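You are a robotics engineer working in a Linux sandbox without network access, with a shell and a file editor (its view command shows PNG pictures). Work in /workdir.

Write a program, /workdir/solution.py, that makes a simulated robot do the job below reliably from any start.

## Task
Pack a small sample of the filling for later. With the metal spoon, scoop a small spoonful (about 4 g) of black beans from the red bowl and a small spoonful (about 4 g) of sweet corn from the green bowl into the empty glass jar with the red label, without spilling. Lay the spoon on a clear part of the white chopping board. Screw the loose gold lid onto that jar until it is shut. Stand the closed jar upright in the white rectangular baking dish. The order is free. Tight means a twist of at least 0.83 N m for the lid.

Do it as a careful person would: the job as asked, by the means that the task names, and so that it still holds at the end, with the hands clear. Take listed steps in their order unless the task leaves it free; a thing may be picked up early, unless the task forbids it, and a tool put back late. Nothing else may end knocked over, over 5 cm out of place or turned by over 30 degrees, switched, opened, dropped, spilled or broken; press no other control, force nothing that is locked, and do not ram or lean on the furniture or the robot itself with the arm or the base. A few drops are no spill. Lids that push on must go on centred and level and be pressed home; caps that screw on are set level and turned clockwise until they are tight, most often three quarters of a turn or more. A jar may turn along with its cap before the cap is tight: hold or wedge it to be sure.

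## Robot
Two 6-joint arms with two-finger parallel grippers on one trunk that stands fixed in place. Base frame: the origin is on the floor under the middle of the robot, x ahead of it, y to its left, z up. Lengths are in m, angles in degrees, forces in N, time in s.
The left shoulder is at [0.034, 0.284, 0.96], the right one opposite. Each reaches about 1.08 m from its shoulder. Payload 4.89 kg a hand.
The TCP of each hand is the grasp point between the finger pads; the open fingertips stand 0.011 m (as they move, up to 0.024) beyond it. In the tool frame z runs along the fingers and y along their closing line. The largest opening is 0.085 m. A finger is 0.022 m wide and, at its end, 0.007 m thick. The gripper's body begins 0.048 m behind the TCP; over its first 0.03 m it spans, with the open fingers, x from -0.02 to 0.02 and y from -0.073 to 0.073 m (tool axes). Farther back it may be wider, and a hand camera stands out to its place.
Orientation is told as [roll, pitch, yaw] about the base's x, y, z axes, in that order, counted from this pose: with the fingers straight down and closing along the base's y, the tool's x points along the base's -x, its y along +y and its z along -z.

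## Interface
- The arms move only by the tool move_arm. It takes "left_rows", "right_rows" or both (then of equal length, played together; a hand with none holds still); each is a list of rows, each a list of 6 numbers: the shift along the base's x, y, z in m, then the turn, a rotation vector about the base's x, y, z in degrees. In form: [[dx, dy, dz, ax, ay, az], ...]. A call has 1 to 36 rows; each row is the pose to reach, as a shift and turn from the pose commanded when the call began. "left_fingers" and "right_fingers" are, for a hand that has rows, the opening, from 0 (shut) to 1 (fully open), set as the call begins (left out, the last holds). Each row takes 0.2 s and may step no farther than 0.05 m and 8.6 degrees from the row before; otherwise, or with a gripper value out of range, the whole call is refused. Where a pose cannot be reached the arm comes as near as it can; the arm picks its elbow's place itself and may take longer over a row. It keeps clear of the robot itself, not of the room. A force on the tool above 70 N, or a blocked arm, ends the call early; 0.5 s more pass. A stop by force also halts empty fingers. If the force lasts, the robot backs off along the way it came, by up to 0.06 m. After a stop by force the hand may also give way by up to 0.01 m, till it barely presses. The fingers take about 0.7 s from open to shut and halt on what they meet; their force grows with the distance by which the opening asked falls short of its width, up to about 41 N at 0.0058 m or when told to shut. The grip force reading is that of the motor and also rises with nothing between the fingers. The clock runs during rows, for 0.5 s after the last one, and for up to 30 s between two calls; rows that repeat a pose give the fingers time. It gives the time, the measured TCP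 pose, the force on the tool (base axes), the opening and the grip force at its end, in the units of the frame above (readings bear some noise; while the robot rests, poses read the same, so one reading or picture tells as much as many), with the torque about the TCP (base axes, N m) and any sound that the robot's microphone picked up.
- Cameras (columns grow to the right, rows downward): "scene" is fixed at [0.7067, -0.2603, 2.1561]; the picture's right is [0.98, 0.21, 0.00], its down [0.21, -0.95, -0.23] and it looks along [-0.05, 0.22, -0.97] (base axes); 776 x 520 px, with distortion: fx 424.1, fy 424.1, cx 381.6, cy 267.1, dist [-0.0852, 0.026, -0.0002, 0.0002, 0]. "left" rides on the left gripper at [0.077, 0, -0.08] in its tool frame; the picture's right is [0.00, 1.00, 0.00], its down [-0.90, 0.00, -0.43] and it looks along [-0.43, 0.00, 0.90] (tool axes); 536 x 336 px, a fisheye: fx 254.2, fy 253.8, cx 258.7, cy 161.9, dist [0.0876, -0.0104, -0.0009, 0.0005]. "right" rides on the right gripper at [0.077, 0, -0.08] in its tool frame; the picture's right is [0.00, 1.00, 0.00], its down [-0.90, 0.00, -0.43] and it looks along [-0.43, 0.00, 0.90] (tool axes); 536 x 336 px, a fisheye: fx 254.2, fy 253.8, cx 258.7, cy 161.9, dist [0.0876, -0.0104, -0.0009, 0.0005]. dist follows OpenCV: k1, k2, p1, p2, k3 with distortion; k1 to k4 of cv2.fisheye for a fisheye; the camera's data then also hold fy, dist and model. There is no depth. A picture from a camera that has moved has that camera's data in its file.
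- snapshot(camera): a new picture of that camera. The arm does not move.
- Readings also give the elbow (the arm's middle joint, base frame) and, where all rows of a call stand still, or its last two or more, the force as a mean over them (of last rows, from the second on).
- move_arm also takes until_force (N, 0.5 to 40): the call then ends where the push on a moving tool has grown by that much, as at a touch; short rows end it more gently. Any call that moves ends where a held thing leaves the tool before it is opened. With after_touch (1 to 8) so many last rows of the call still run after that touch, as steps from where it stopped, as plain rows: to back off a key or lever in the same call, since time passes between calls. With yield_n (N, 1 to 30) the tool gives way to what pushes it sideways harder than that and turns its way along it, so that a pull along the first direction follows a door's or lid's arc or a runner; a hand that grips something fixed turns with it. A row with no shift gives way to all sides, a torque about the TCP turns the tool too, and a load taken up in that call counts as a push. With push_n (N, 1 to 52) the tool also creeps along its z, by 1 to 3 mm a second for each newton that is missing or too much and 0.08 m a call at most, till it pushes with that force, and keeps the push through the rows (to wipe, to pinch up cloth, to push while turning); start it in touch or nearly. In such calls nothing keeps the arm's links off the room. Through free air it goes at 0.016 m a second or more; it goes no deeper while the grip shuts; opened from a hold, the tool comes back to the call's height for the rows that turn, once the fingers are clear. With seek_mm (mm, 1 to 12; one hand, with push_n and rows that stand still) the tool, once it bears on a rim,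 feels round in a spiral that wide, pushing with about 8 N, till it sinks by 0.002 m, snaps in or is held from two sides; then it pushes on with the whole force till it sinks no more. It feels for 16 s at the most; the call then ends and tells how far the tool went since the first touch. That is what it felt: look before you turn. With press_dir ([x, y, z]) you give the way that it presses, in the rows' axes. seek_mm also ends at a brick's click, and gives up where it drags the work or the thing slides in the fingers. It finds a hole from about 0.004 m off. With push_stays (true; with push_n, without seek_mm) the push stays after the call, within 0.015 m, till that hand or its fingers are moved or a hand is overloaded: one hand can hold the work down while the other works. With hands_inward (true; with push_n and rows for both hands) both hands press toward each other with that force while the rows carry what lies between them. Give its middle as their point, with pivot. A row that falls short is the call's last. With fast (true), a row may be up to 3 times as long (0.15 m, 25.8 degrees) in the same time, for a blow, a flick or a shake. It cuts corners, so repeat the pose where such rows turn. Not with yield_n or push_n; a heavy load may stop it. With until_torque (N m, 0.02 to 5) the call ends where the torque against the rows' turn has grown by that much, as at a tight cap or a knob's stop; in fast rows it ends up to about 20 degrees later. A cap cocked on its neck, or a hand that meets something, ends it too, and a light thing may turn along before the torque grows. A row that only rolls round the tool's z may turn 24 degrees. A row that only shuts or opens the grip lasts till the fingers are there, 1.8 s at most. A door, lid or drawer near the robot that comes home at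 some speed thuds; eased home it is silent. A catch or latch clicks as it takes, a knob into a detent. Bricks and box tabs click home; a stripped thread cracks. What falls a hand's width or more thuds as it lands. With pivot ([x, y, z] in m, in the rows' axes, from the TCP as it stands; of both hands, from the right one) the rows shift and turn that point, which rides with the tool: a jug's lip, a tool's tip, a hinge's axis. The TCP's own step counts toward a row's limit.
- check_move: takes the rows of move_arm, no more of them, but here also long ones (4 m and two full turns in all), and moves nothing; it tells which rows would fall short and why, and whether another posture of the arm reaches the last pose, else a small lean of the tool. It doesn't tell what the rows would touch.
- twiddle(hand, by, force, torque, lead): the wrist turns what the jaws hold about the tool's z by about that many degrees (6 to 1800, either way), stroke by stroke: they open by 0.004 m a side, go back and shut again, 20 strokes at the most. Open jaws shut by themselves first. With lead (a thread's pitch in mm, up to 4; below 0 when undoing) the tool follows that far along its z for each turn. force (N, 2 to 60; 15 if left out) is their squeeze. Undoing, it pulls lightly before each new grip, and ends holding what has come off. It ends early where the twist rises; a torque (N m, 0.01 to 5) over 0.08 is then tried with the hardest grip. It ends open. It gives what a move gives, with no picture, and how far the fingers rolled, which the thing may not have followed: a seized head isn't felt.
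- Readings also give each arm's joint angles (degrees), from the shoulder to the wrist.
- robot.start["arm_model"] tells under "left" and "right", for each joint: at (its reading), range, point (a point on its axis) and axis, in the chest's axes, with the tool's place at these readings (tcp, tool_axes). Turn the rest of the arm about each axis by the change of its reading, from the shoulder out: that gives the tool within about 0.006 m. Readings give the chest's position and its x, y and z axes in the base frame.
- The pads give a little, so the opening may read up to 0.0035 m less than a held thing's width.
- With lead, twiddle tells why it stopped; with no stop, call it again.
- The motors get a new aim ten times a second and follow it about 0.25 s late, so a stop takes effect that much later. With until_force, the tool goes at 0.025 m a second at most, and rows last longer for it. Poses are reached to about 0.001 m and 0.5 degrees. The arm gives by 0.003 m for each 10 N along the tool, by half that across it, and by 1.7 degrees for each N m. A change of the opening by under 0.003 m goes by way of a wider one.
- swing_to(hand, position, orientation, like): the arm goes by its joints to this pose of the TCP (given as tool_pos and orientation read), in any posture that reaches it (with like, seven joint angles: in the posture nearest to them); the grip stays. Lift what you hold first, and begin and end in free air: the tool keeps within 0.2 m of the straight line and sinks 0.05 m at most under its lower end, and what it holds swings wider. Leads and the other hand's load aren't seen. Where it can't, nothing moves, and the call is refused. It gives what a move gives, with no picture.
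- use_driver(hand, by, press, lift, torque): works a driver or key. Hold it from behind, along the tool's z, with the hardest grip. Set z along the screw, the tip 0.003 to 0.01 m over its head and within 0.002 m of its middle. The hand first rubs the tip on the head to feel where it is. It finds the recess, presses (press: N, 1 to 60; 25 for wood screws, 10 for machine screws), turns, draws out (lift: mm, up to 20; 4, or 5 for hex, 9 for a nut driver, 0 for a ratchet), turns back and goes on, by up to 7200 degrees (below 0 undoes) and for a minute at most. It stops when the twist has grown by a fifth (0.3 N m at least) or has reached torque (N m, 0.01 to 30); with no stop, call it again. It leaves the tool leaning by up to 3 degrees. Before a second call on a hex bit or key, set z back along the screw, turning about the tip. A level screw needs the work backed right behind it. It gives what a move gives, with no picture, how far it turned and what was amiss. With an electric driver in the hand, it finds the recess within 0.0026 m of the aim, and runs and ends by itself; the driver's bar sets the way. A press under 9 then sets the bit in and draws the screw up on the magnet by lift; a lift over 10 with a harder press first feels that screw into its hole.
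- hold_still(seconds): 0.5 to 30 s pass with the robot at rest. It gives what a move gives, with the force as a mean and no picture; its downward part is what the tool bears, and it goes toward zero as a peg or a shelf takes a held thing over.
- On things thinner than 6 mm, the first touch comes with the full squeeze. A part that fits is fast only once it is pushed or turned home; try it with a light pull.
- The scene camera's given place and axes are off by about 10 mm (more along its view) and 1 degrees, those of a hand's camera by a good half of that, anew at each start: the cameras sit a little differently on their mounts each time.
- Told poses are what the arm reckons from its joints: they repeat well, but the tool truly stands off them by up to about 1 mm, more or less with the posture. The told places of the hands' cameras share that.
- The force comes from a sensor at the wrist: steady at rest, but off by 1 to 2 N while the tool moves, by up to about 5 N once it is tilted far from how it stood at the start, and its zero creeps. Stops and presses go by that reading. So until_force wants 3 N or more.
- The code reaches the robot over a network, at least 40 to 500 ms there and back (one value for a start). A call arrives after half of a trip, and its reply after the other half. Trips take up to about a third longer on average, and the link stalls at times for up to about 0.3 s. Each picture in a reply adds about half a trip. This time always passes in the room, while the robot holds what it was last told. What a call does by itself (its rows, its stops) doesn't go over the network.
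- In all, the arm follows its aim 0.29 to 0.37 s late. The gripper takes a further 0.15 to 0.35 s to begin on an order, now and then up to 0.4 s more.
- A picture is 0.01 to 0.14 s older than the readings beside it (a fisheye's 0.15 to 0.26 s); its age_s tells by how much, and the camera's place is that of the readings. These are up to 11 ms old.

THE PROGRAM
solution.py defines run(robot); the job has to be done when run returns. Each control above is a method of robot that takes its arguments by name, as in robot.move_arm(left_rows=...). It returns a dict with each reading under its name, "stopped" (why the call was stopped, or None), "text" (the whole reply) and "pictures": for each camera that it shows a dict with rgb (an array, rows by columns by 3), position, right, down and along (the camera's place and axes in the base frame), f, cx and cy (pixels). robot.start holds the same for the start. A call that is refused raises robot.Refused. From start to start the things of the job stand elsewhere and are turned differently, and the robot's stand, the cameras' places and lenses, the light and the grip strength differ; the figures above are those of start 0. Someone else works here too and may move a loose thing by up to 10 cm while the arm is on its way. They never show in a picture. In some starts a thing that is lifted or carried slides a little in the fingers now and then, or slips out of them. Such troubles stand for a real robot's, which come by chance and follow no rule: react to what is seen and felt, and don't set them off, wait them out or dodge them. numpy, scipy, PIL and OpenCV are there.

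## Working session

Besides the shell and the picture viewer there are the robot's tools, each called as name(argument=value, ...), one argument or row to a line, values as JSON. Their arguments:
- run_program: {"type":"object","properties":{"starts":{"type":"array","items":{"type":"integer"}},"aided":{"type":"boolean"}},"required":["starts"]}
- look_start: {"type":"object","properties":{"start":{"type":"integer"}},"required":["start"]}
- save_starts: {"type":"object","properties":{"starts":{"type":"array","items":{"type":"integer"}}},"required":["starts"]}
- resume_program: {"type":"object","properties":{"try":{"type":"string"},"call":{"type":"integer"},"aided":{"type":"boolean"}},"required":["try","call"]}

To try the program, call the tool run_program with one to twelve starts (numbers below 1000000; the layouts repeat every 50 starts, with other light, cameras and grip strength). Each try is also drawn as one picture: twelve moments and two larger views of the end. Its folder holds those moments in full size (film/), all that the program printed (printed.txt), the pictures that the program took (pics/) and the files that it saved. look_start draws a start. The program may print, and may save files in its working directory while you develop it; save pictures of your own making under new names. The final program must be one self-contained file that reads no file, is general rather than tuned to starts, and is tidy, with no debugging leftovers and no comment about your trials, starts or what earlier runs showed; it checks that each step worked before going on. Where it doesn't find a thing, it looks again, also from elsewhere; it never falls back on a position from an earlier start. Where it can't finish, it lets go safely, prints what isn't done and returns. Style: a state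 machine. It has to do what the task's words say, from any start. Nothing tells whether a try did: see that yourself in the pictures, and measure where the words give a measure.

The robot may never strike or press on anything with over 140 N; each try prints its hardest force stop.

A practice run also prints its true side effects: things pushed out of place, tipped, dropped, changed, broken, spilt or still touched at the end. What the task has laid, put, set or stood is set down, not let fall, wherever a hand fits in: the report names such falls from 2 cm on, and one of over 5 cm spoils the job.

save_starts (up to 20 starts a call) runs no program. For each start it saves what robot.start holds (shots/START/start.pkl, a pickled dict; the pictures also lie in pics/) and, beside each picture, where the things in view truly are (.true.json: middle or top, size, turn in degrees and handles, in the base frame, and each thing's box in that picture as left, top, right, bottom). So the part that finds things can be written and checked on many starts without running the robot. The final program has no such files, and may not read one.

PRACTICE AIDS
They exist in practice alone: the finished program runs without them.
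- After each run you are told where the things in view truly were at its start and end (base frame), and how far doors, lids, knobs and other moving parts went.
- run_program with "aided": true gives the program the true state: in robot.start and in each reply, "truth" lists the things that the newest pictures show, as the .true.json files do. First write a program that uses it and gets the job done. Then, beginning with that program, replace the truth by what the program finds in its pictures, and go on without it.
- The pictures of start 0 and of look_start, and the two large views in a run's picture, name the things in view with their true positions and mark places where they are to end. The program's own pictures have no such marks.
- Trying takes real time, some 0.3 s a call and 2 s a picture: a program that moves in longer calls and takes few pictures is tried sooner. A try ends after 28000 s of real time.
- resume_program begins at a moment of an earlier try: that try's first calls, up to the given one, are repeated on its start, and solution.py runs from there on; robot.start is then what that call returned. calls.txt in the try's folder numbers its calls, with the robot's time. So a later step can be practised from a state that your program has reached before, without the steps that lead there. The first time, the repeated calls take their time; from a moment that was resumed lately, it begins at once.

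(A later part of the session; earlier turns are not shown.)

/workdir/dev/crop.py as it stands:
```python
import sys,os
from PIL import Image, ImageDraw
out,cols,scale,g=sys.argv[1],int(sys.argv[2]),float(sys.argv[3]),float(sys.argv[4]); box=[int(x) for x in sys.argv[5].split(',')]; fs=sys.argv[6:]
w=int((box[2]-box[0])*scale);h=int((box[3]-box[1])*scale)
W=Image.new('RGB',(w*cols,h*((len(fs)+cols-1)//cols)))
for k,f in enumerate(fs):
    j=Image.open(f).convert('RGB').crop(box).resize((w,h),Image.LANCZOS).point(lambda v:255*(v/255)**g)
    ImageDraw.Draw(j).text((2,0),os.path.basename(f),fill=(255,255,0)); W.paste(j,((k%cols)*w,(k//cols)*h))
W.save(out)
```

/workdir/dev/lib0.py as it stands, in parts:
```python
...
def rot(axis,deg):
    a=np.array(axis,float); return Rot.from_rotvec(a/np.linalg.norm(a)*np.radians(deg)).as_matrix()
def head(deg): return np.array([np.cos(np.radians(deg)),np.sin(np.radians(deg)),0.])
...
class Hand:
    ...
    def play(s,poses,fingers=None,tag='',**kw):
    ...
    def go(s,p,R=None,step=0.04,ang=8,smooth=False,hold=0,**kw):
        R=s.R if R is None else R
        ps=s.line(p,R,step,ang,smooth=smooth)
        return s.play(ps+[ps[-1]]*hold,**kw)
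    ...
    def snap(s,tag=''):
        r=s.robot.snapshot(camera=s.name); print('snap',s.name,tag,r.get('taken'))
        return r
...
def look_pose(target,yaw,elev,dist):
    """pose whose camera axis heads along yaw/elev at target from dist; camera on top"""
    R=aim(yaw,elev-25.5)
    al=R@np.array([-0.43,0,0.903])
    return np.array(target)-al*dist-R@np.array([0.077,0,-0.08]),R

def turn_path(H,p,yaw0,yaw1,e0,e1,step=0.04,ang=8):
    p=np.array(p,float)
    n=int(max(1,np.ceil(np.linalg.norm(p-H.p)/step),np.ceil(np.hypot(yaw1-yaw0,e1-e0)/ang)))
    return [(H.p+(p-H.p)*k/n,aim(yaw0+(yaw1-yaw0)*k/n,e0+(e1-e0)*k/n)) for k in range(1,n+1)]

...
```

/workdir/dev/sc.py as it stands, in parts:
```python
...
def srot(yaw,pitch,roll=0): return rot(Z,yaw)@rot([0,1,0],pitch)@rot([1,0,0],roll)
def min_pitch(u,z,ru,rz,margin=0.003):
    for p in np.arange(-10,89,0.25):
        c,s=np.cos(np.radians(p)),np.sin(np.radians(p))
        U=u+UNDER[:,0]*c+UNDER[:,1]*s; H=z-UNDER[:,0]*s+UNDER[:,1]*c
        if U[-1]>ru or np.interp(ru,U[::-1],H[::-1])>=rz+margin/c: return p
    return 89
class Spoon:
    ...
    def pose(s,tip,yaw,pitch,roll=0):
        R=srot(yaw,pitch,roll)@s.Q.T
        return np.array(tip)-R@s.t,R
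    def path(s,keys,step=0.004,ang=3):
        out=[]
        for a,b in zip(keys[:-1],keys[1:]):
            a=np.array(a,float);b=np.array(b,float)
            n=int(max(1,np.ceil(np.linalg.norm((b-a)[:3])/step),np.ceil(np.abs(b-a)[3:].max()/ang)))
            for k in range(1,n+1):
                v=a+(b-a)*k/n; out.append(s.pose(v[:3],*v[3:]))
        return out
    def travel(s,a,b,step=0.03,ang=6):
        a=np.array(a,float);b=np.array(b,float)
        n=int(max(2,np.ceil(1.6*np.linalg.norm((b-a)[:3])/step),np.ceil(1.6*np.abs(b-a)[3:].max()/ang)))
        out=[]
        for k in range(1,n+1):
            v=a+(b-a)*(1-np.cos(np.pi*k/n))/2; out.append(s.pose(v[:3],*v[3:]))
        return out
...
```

View /tmp/a.png

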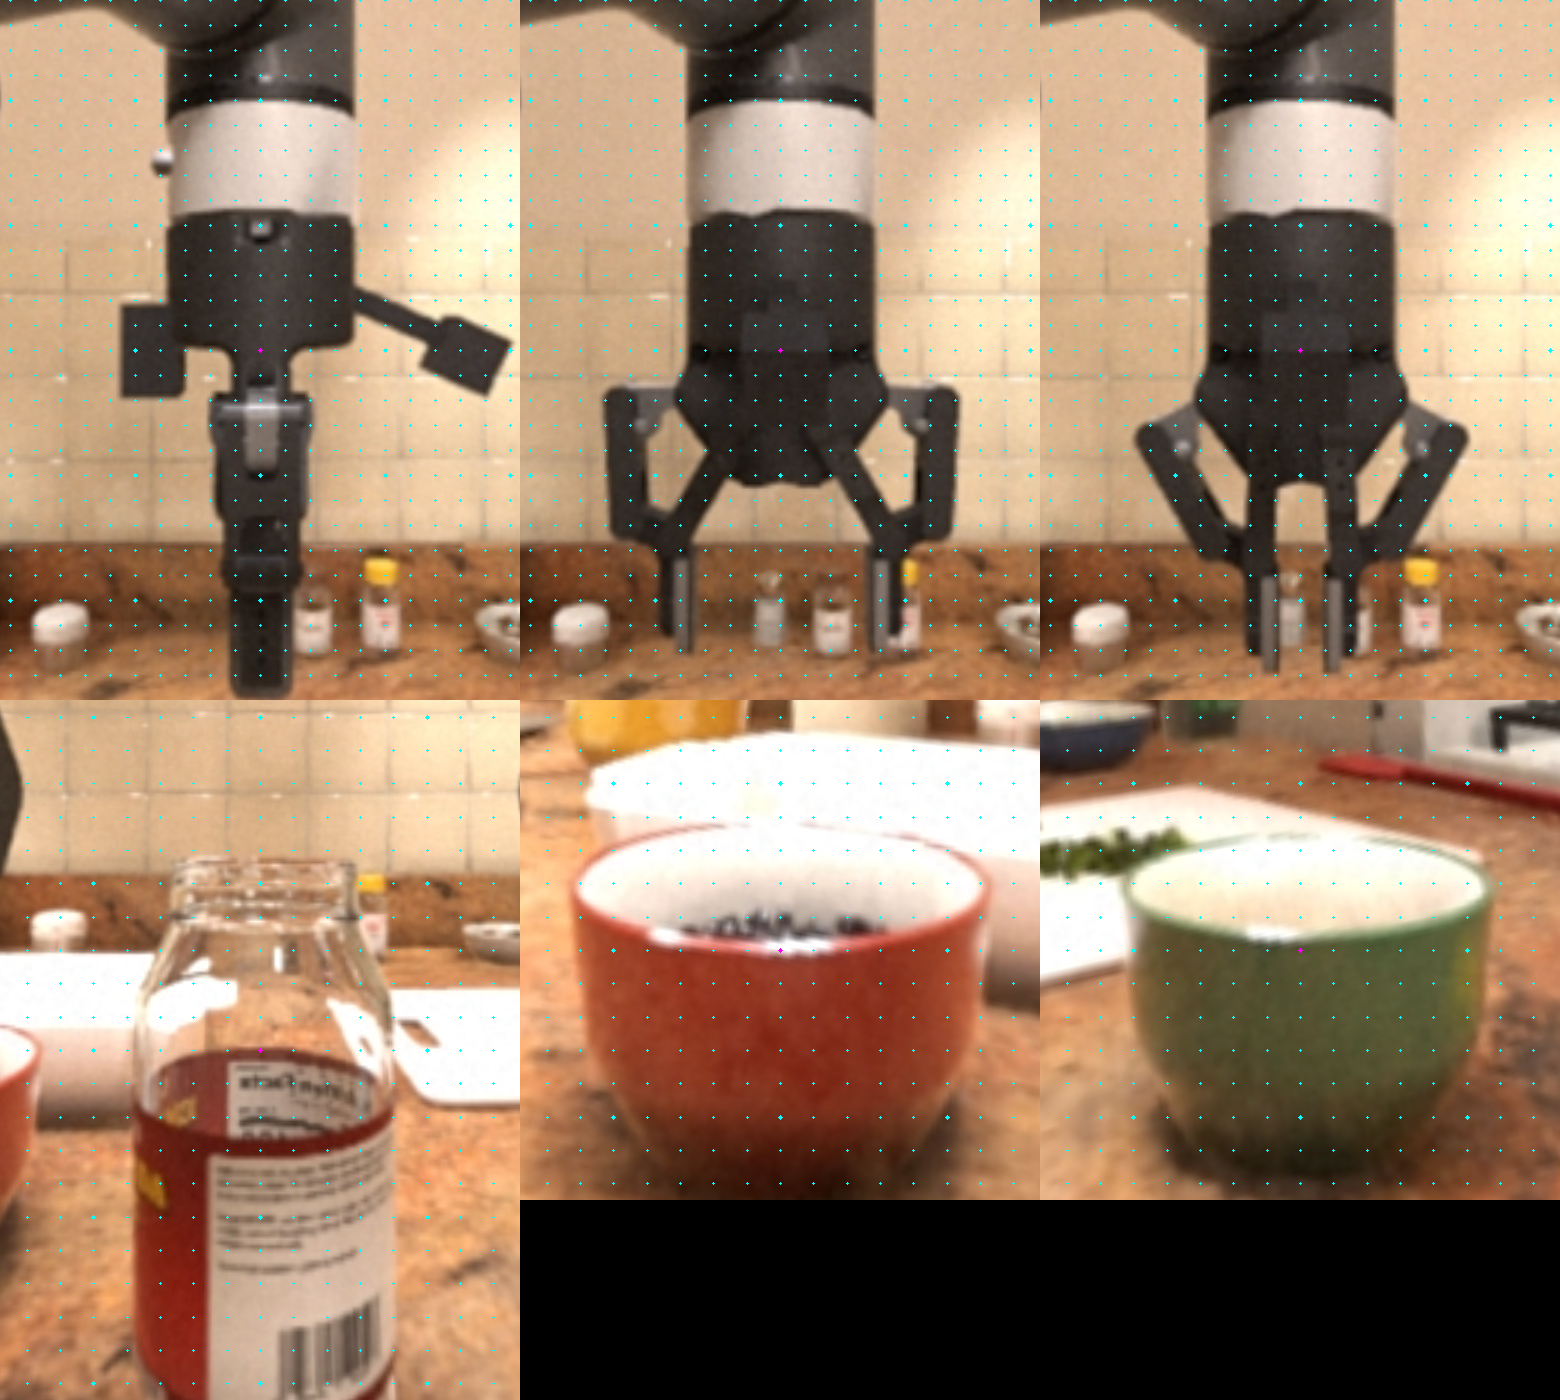

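```bash
cd /workdir; cat > dev/e6.py <<'EOF'
def keys2(c,yaw,rin,rim,level,depth,wall,lift):
    h=head(yaw); K=[]
    def key(u,z,p): K.append([*(c[:2]+h[:2]*u),z,yaw,max(p,min_pitch(u,z,-rin,rim))])
    zb=level-depth
    key(-0.016,level+0.012,56); key(-0.003,zb,56); key(0.012,zb,lift+3); key(wall-0.022,zb,lift)
    key(wall-0.016,level,lift); key(wall-0.016,level+0.018,lift)
    key(0.03,rim+0.01,22); key(0.025,1.03,12)
    return K
def run(robot):
    L=Hand(robot,'left'); Rr=Hand(robot,'right')
    S=Spoon(Rr,np.array([0.6,0.251+0.0945,1.1435+0.014]),srot(90,0))
    cur=[0.6,0.3455,1.1575,90,0]
    ly=180; le=90
    for c,yaw,rin,rim,level,wall,lifts in ((np.array([0.533,0.121]),80,0.0585,0.984,0.949,0.05,(42,42,48,48,45,45)),(np.array([0.582,-0.114]),75,0.052,0.982,0.947,0.044,(42,42,48,48,45,45))):
        h=head(yaw)
        insp=keys2(c,yaw,rin,rim,level,0.015,wall,45)[-1]
        Rr.play(S.travel(cur,[*insp[:2],1.12,yaw,12],0.045,8)+S.travel([*insp[:2],1.12,yaw,12],insp)); cur=insp
        p,R=look_pose([*(c+h[:2]*0.0),1.03],yaw+180,72,0.15)
        L.play(turn_path(L,p+[0,0,0.03],ly,yaw+180,le,72-25.5)+[(p,R)]*2); ly=yaw+180; le=72-25.5
        L.snap('empty'); Rr.snap('empty')
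        for k,lift in enumerate(lifts):
            K=keys2(c,yaw,rin,rim,level,0.015,wall,lift)
            down=[cur,[*(c+h[:2]*0.01),0.985,yaw,30]]
            if k: down+=[[*(c+h[:2]*0.0),0.968,yaw,70]]
            Rr.play(S.path(down+[K[0]],0.015,7.5))
            Rr.play(S.path(K,0.007,5)); L.snap(str(lift)); Rr.snap(); cur=insp
        L.go(L.p+[0,0.1,0.15])
        if rin>0.055:
            j=np.array([0.613,-0.234]); y2=75; h2=head(y2); P=[]
            a=[*(j+h2[:2]*0.012),1.095,y2,15]
            up=[*cur[:2],1.10,yaw,15]
            Rr.play(S.travel(cur,up,0.02)+S.travel(up,a,0.025)); Rr.snap('at jar')
            P=[a]
            for z,pit in ((1.074,25),(1.063,38),(1.055,50),(1.05,62),(1.05,72)):
                u=0.012 if pit<45 else 0.008
                P.append([*(j+h2[:2]*u),z,y2,pit]); print(pit,min_pitch(u,z,-0.023,1.068))
            Rr.play(S.path(P,0.005,4)); Rr.snap('poured')
            b=[*j,1.09,y2,60]
            Rr.play(S.path([P[-1],b],0.015,5))
            R=srot(y2,30,0)@S.Q.T; R=rot(h2,20)@R
            Rr.go(np.array([*j,1.22])-R@np.array([0.077,0,-0.08]),R,hold=2); Rr.snap('in jar')
            cur=[*(j+h2[:2]*0.12),1.13,y2,15]
            Rr.go(*S.pose(cur[:3],*cur[3:]))
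EOF
cat dev/lib0.py dev/sc.py dev/e6.py > solution.py
```

```text
(no output)
```

resume_program(
  try="runs/005_start17",
  call=29,
)

```text
start 17: the program ran to its end; ended at 198 s after 66 calls; force stops 0; side effects: dessert spoon is still touched; picture: runs/009_start17/film.png
truly, at the start (base frame, m): spoon middle [0.555, 0.416, 0.919], turned -65.0 degrees; bean bowl middle [0.533, 0.121, 0.947], turned -75.0 degrees; sauce jar middle [0.613, -0.234, 0.989], turned 4.0 degrees; corn bowl middle [0.582, -0.114, 0.946], turned 96.0 degrees; chopping board top [0.86, -0.27, 0.919], turned -88.0 degrees; dish top [0.821, 0.186, 0.916], turned -19.0 degrees; lid middle [0.5, -0.3, 0.917], turned -90.0 degrees
truly, at the end (base frame, m): spoon middle [0.559, -0.2, 1.047], turned 75.0 degrees; bean bowl middle [0.534, 0.12, 0.947], turned -77.0 degrees; sauce jar middle [0.613, -0.234, 0.989], turned 4.0 degrees; corn bowl middle [0.58, -0.115, 0.946], turned 99.0 degrees; chopping board top [0.86, -0.27, 0.919], turned -88.0 degrees; dish top [0.821, 0.186, 0.916], turned -19.0 degrees; lid middle [0.5, -0.3, 0.917], turned -90.0 degrees; jalapeno piece middle [0.806, -0.31, 0.922], turned -85.0 degrees; jalapeno piece middle [0.806, -0.318, 0.922], turned -93.0 degrees; jalapeno piece middle [0.816, -0.296, 0.928], turned -124.0 degrees; jalapeno piece middle [0.817, -0.294, 0.922], turned -90.0 degrees; jalapeno piece middle [0.815, -0.313, 0.922], turned -89.0 degrees; jalapeno piece middle [0.812, -0.33, 0.923], turned -91.0 degrees; jalapeno piece middle [0.821, -0.285, 0.922], turned -92.0 degrees; jalapeno piece middle [0.822, -0.311, 0.928], turned -113.0 degrees; jalapeno piece middle [0.822, -0.303, 0.926], turned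 -80.0 degrees
.5417, -0.2631, 1.0659] err [-0.4  0.8  0.6] F [-0.8, -2.0, -1.2] T [0.3, -0.12, -0.03] gap 0.012 q [-18, -7, 0, 117, 107, 47, 86]  
[139.4] L  real 4.0 pos [0.594, -0.0682, 1.061] err [-0.2  0.2 -0.6] F [-0.3, -1.1, 2.2] T [0.3, -0.03, -0.02] gap 0.0852 q [18, 24, 0, 83, 110, 46, 94]  
snap left empty 
snap right empty 
[142.0] R  real 3.8 pos [0.5511, -0.2299, 1.1108] err [0.2 1.  1.3] F [-0.6, 1.7, 0.7] T [0.18, -0.06, 0.04] gap 0.012 q [7, 3, 0, 92, 94, 90, 112]  
[147.9] R  real 17.3 pos [0.5416, -0.2636, 1.0658] err [-0.5  0.3  0.5] F [-0.8, -2.1, -1.3] T [0.33, -0.09, -0.04] gap 0.012 q [-18, -7, 0, 117, 107, 47, 86]  
snap left 42 
snap right  
[151.3] R  real 6.5 pos [0.5511, -0.2303, 1.11] err [0.2 0.6 0.5] F [0.2, 2.2, 0.4] T [0.15, 0.01, 0.04] gap 0.012 q [7, 2, 0, 92, 95, 90, 112]  
[157.3] R  real 15.6 pos [0.5422, -0.2638, 1.0656] err [0.1 0.1 0.3] F [-0.9, -2.1, -1.1] T [0.31, -0.11, -0.05] gap 0.012 q [-18, -7, 0, 117, 107, 47, 86]  
snap left 42 
snap right  
[160.7] R  real 7.2 pos [0.551, -0.2306, 1.1104] err [0.1 0.3 0.9] F [-0.1, 1.8, -0.2] T [0.12, -0.03, 0.03] gap 0.012 q [7, 3, 0, 92, 95, 91, 112]  
[167.0] R  real 11.7 pos [0.542, -0.2636, 1.0661] err [-0.1  0.3  0.8] F [-0.7, -2.5, -1.1] T [0.36, -0.09, -0.03] gap 0.012 q [-18, -7, 0, 117, 107, 47, 86]  
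snap left 48 
snap right  
[170.4] R  real 4.5 pos [0.5506, -0.2309, 1.1096] err [-0.3  0.   0.1] F [0.2, 0.7, -0.7] T [-0.12, 0.05, 0.01] gap 0.012 q [7, 3, 0, 92, 94, 91, 112]  
[176.7] R  real 11.9 pos [0.5419, -0.2641, 1.0655] err [-0.2 -0.2  0.2] F [-1.0, -2.2, -1.1] T [0.32, -0.11, -0.07] gap 0.012 q [-18, -7, 0, 117, 107, 47, 86]  
snap left 48 
snap right  
[180.1] R  real 4.7 pos [0.5502, -0.2308, 1.1104] err [-0.7  0.1  0.9] F [0.0, 0.1, -0.4] T [-0.05, 0.03, 0.0] gap 0.012 q [7, 3, 0, 92, 94, 91, 112]  
[186.2] R  real 12.7 pos [0.542, -0.2635, 1.0657] err [-0.1  0.4  0.4] F [-0.7, -1.9, -1.7] T [0.36, -0.11, -0.05] gap 0.012 q [-18, -7, 0, 117, 107, 47, 86]  
snap left 45 
snap right  
[189.7] R  real 4.5 pos [0.5502, -0.2304, 1.1102] err [-0.7  0.5  0.7] F [0.3, 0.5, -0.8] T [-0.09, 0.06, 0.01] gap 0.012 q [7, 3, 0, 92, 94, 91, 112]  
[195.8] R  real 12.4 pos [0.5424, -0.2635, 1.066] err [0.3 0.4 0.7] F [-0.8, -1.9, -1.1] T [0.29, -0.1, -0.04] gap 0.012 q [-18, -7, 0, 117, 107, 47, 86]  
snap left 45 
snap right  
[197.8] L  real 2.2 pos [0.5944, 0.0325, 1.2105] err [ 0.2  0.9 -1.1] F [-0.4, -1.7, 1.3] T [0.28, -0.03, -0.03] gap 0.0852 q [9, 16, 0, 71, 81, 46, 82]
```

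```bash
cd /workdir; d=$(ls -d runs/* | tail -1); python3 dev/crop.py /tmp/a.png 5 2.4 0.7 195,90,325,240 $(ls $d/pics/*left.png); python3 dev/crop.py /tmp/b.png 6 3 0.7 220,0,310,75 $(ls $d/pics/*right.png); grep -A1 -B1 -E "jar|poured" $d/printed.txt | cut -c1-200; ls $d/pics/*right.png | xargs -n1 basename | tr '\n' ' '
```

```text
[124.2] R  real 12.9 pos [0.5699, -0.3941, 1.1403] err [-0.3  0.3  0.6] F [-0.8, -1.9, -0.6] T [0.29, -0.1, -0.05] gap 0.012 q [-31, -3, 0, 98, 83, 52, 70]  
snap right at jar 
25 18.25
--
[128.7] R  real 8.0 pos [0.5995, -0.2833, 1.2242] err [-0.4  0.5  0.6] F [-0.3, 1.0, -0.3] T [-0.18, -0.05, 0.03] gap 0.012 q [7, 13, 0, 63, 70, 106, 113]  
snap right poured 
[130.1] R  real 1.8 pos [0.5888, -0.3244, 1.2479] err [0.  0.7 0.4] F [-0.2, 0.4, -0.4] T [-0.08, 0.01, 0.02] gap 0.012 q [-2, 7, 0, 66, 73, 95, 103]  
[132.3] R  real 2.6 pos [0.5684, -0.2597, 1.1215] err [-0.5  0.1  0.1] F [-0.39, -1.46, -1.51] T [0.29, -0.03, -0.03] gap 0.012 q [-10, 7, 0, 86, 76, 63, 96]  
snap right in jar 
[133.9] R  real 2.2 pos [0.5982, -0.2903, 1.1749] err [ 0.  -0.2  0.2] F [-0.3, -2.6, -1.7] T [0.4, -0.08, 0.01] gap 0.012 q [-18, -2, 0, 94, 90, 50, 86]  
043_right.png 049_right.png 054_right.png 059_right.png 064_right.png 069_right.png 074_right.png 078_right.png 080_right.png 084_right.png 090_right.png 095_right.png 100_right.png 105_right.png 110_right.png 115_right.png 119_right.png 
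```

View /tmp/a.png

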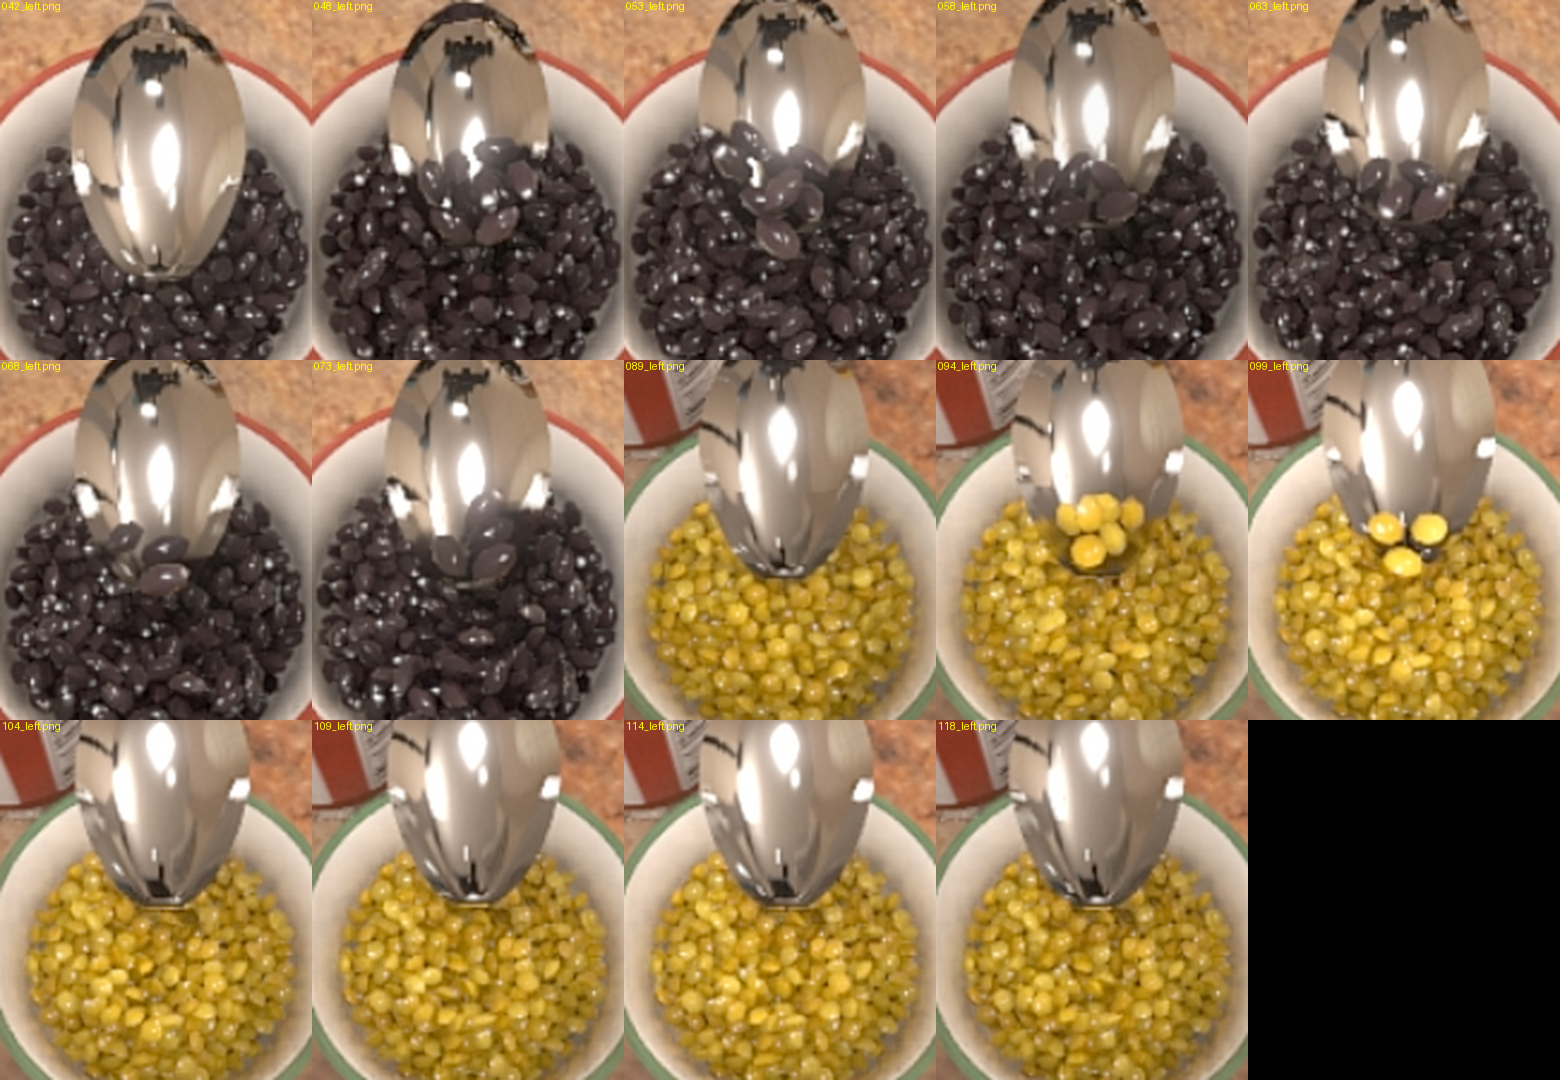

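View /tmp/b.png

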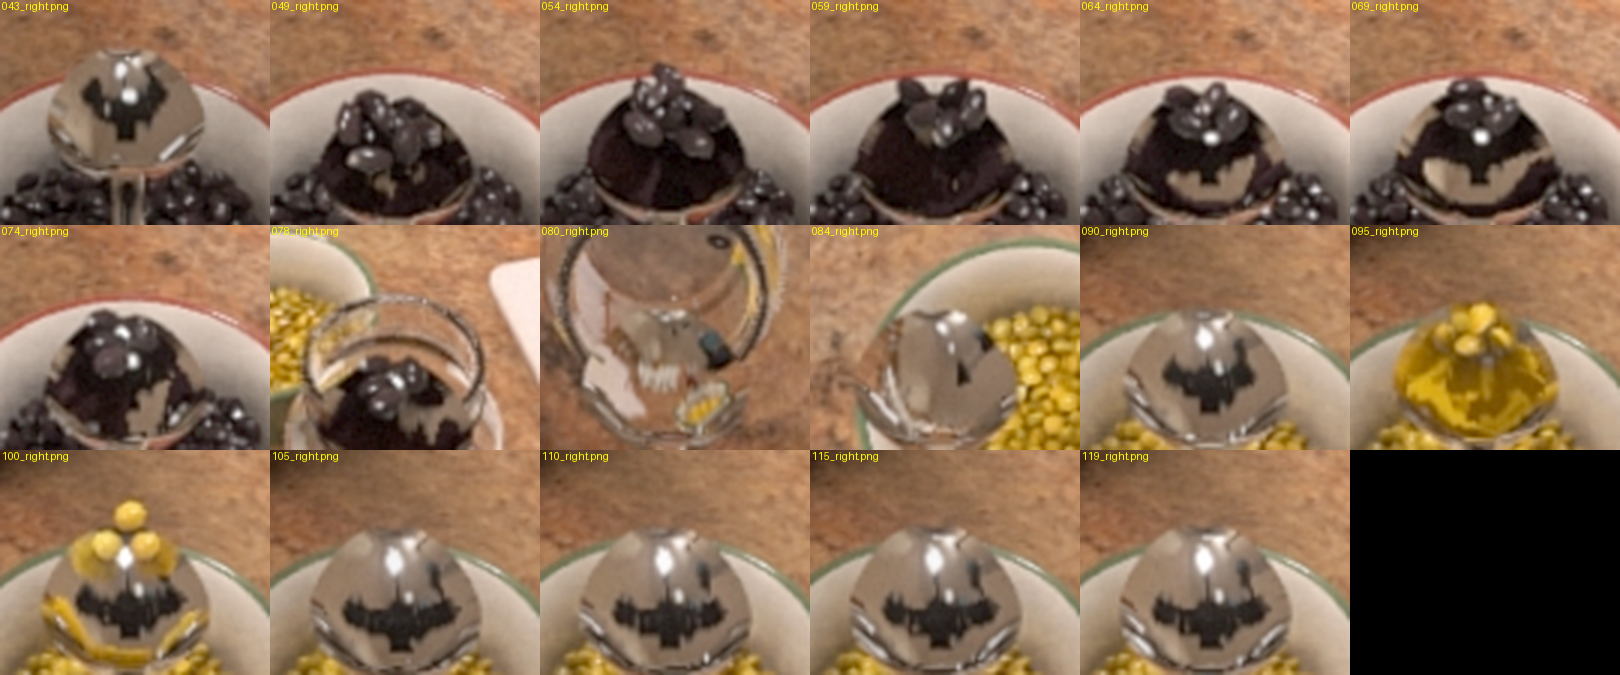

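```bash
cd /workdir; ls; ls dev dev/parts runs; cat dev/parts/10_head.py; cat dev/parts/20_camera.py
```

```text
dev
pics
runs
shots
solution.py
start0
dev:
cam0.py
crop.py
e1.py
e2.py
e3.py
e4.py
e5.py
e6.py
kin.py
lib0.py
mont.py
off.py
parts
sc.py

dev/parts:
10_head.py
20_camera.py

runs:
002_start3
003_start12
004_start17
005_start15
005_start17
006_start17
007_start17
008_start13
009_start17
"""Spoon beans and corn into a jar, lay the spoon on the board, shut the jar, stand it in the dish.

The job is a state machine (class Job).  Both hand cameras calibrate themselves on the
pattern of the counter; every thing is found in their pictures and looked at again just
before it is used.  The left hand picks the spoon up and passes it to the right hand,
which scoops, pours and lays it down.  The left hand holds the jar while the right hand
screws the lid on.  Lengths are in m, angles in degrees, forces in N.
"""
import itertools

import cv2
import numpy as np
from scipy import ndimage
from scipy.optimize import least_squares, minimize
from scipy.spatial.transform import Rotation

UP = np.array([0.0, 0.0, 1.0])
FINGERS_DOWN = np.diag([-1.0, 1.0, -1.0])


class Trouble(Exception):
    """A step cannot be done as things stand."""


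# ---------------------------------------------------------------- geometry

def turn(axis, degrees):
    return Rotation.from_rotvec(np.radians(degrees) * np.asarray(axis, float)).as_matrix()


def heading(yaw):
    return np.array([np.cos(np.radians(yaw)), np.sin(np.radians(yaw)), 0.0])


def bearing(vector):
    return float(np.degrees(np.arctan2(vector[1], vector[0])))


def wrap(degrees):
    return (degrees + 180.0) % 360.0 - 180.0


def attitude(yaw, pitch=0.0, roll=0.0):
    """Axes whose x heads along yaw and dips by pitch, rolled about that x."""
    return Rotation.from_euler("ZYX", [yaw, pitch, roll], degrees=True).as_matrix()


def aim(yaw, dip, roll=0.0):
    """Tool axes: the fingers head along yaw and dip; with no roll the camera is on top."""
    return attitude(yaw, dip, roll) @ np.array([[0.0, 0.0, 1.0], [0.0, -1.0, 0.0], [1.0, 0.0, 0.0]])


def at_height(xy, z):
    return np.array([xy[0], xy[1], z], float)


def apart(a, b):
    """Distance between two places as seen from above."""
    return float(np.hypot(a[0] - b[0], a[1] - b[1]))


def angle_between(axes_a, axes_b):
    return float(np.degrees(Rotation.from_matrix(axes_b @ axes_a.T).magnitude()))


# ---------------------------------------------------------------- cameras

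class Chart:
    """A raster over a level rectangle: rows run along the base's x, columns along its y."""

    def __init__(self, low, high, step):
        self.low, self.step = np.array(low[:2], float), step
        self.shape = tuple(np.round((np.array(high[:2]) - self.low) / step).astype(int) + 1)

    @classmethod
    def around(cls, centre, reach, step):
        return cls(np.array(centre[:2]) - reach, np.array(centre[:2]) + reach, step)

    def place(self, cell):
        return self.low + self.step * np.asarray(cell, float)

    def cell(self, xy):
        return (np.asarray(xy, float)[..., :2] - self.low) / self.step

    def points(self, z):
        xy = self.place(np.moveaxis(np.indices(self.shape), 0, -1))
        return np.dstack([xy, np.full(self.shape, z)])


class View:
    """A fisheye picture of a hand camera, with the place that it was taken from."""

    def __init__(self, picture, hand, gap, mount_error=np.zeros(6)):
        self.hand, self.rgb = hand, np.ascontiguousarray(picture["rgb"], np.uint8)
        self.focal = np.array([picture["f"], picture.get("fy", picture["f"])])
        self.centre = np.array([picture["cx"], picture["cy"]])
        self.lens = np.asarray(picture["dist"], float)[:4]
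        self.told_origin = np.array(picture["position"], float)
        self.told_axes = np.array([picture["right"], picture["down"], picture["along"]], float)
        self.mount_with(mount_error)
        self.clear = self._clear_of_fingers(gap)

    def mount_with(self, error):
        """Correct the told place by a shift and a rotation vector in the camera's axes."""
        self.origin = self.told_origin + error[:3] @ self.told_axes
        self.axes = Rotation.from_rotvec(error[3:]).as_matrix() @ self.told_axes

    def _clear_of_fingers(self, gap):
        """Mask of the pixels that show the room: not the own fingers, not the lens's dark corners."""
        rows, columns = np.indices(self.rgb.shape[:2])
        across = np.abs(columns - self.centre[0])
        below = rows - self.centre[1]
        zone = (below > 12) & (across > 1050 * gap - 30) & (across < 1100 * gap + 50 + 1.7 * below)
        zone |= below > 150
        blurred = cv2.blur(self.rgb, (3, 3)).astype(int)
        dull = (blurred.max(2) < 125) & (np.ptp(blurred, axis=2) < 12 + 0.2 * blurred.max(2))
        pieces, _ = ndimage.label(zone & dull)
        fingers = np.isin(pieces, np.setdiff1d(pieces[-3], [0]))
        fingers = cv2.morphologyEx(fingers.astype(np.uint8), cv2.MORPH_CLOSE, np.ones((15, 15)))
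        fingers = cv2.dilate(fingers, np.ones((9, 9))) > 0
        return ~fingers & (np.hypot(across, below) < 285)

    def _stretch(self, angle):
        return 1 + np.polyval(np.r_[self.lens[::-1], 0.0], angle * angle)

    def pixels(self, points):
        local = (np.asarray(points, float) - self.origin) @ self.axes.T
        off_axis = np.hypot(local[..., 0], local[..., 1]) + 1e-12
        angle = np.minimum(np.arctan2(off_axis, local[..., 2]), 1.5)
        scale = angle * self._stretch(angle) / off_axis
        return local[..., :2] * scale[..., None] * self.focal + self.centre

    def local_rays(self, pixels):
        flat = (np.asarray(pixels, float) - self.centre) / self.focal
        radius = np.linalg.norm(flat, axis=-1, keepdims=True) + 1e-12
        angle = radius
        for _ in range(10):
            angle = radius / self._stretch(angle)
        return np.concatenate([flat / radius * np.sin(angle), np.cos(angle)], -1)

    def on_level(self, local_rays, z):
        """Where these rays meet the level z."""
        rays = local_rays @ self.axes
        return self.origin + rays * ((z - self.origin[2]) / rays[..., 2])[..., None]

    def sample(self, points, image=None):
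        """The picture's values at these points (a 2-d array of them), and which are in sight."""
        where = self.pixels(points).astype(np.float32)
        image = self.rgb if image is None else image
        values = cv2.remap(image, where, None, cv2.INTER_LINEAR, borderMode=cv2.BORDER_REPLICATE)
        seen = cv2.remap(self.clear.astype(np.uint8), where, None, cv2.INTER_NEAREST) > 0
        return values.astype(np.float32), seen

    def sees(self, point):
        return bool(self.sample(np.reshape(point, (1, 1, 3)))[1].all())


def smooth(image, sigma):
    return cv2.GaussianBlur(np.asarray(image, np.float32), (0, 0), sigma)


def fine_pattern(view, points):
    """The counter's grain as this view shows it at the charted points, and where it is sharp."""
    rgb, seen = view.sample(points)
    grey = np.log(rgb.sum(2) + 30)
    offset = points - view.origin
    seen &= np.linalg.norm(offset, axis=2) < -1.6 * offset[..., 2]
    grain = smooth(grey, 0.8) - smooth(grey, 4)
    return np.tanh(grain / 0.08) * seen, seen


def peak_offset(score, peak):
    """Sub-cell place of a peak that does not lie on the border."""
    i, j = peak
    lines = (score[i - 1:i + 2, j], score[i, j - 1:j + 2])
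    return np.array([0.5 * (a - c) / min(a - 2 * b + c, -1e-9) for a, b, c in lines])


def match_patterns(chart, first, second, reach, half=14):
    """Pairs of places where two charted patterns show the same bit of counter."""
    (image_a, seen_a), (image_b, seen_b) = first, second
    usable = cv2.erode((seen_a & seen_b).astype(np.uint8), np.ones((2 * half + 5,) * 2))
    edge = half + reach
    pairs = []
    for i, j in itertools.product(*(range(edge, size - edge, 20) for size in chart.shape)):
        patch = image_a[i - half:i + half + 1, j - half:j + half + 1]
        if not usable[i, j] or patch.std() < 0.1:
            continue
        area = image_b[i - edge:i + edge + 1, j - edge:j + edge + 1]
        score = cv2.matchTemplate(area, patch, cv2.TM_CCOEFF_NORMED)
        peak = np.unravel_index(score.argmax(), score.shape)
        if score[peak] > 0.55 and 0 < min(peak) and max(peak) < 2 * reach:
            shift = np.array(peak) + peak_offset(score, peak) - reach
            pairs.append([chart.place([i, j]), chart.place(shift + [i, j])])
    return np.array(pairs)


def calibrate(views, counter_guess):
    """Fit the mount errors of the cameras and the counter's height, so that the views agree.

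    Returns the errors by hand, the height and, by hand, how many matches bear the fit out.
    """
    hands = sorted({view.hand for view in views})
    chart = Chart((0.34, -0.72), (1.2, 0.84), 0.0015)
    spread = np.r_[np.tile([0.005] * 3 + [0.012] * 3, len(hands)), 0.03]
    fit = np.zeros(len(spread))

    def adopt(values):
        for view in views:
            start = 6 * hands.index(view.hand)
            view.mount_with((values * spread)[start:start + 6])
        return counter_guess + values[-1] * spread[-1]

    def misfits(values):
        z = adopt(values)
        return [(a.on_level(rays_a, z) - b.on_level(rays_b, z))[:, :2] for a, b, rays_a, rays_b in links]

    def residuals(values):
        return np.r_[np.concatenate(misfits(values)).ravel() / 0.0005, 0.5 * values]

    for reach, scales in ((22, (8.0, 2.0)), (4, (1.0,))):
        z = adopt(fit)
        points = chart.points(z)
        patterns = [fine_pattern(view, points) for view in views]
        links = []
        for (a, pattern_a), (b, pattern_b) in itertools.combinations(zip(views, patterns), 2):
            pairs = match_patterns(chart, pattern_a, pattern_b, reach)
            if len(pairs) >= 5:
                places = np.dstack([pairs, np.full(pairs.shape[:2], z)])
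                links.append((a, b, a.local_rays(a.pixels(places[:, 0])), b.local_rays(b.pixels(places[:, 1]))))
        if not links:
            raise Trouble("the cameras find no pattern on the counter")
        for scale in scales:
            fit = least_squares(residuals, fit, loss="cauchy", f_scale=scale, max_nfev=25).x
    support = dict.fromkeys(hands, 0)
    for (a, b, _, _), misfit in zip(links, misfits(fit)):
        if a.hand == b.hand:
            support[a.hand] += int((np.linalg.norm(misfit, axis=1) < 0.001).sum())
    errors = {hand: (fit * spread)[6 * k:6 * k + 6] for k, hand in enumerate(hands)}
    return errors, adopt(fit), support
```

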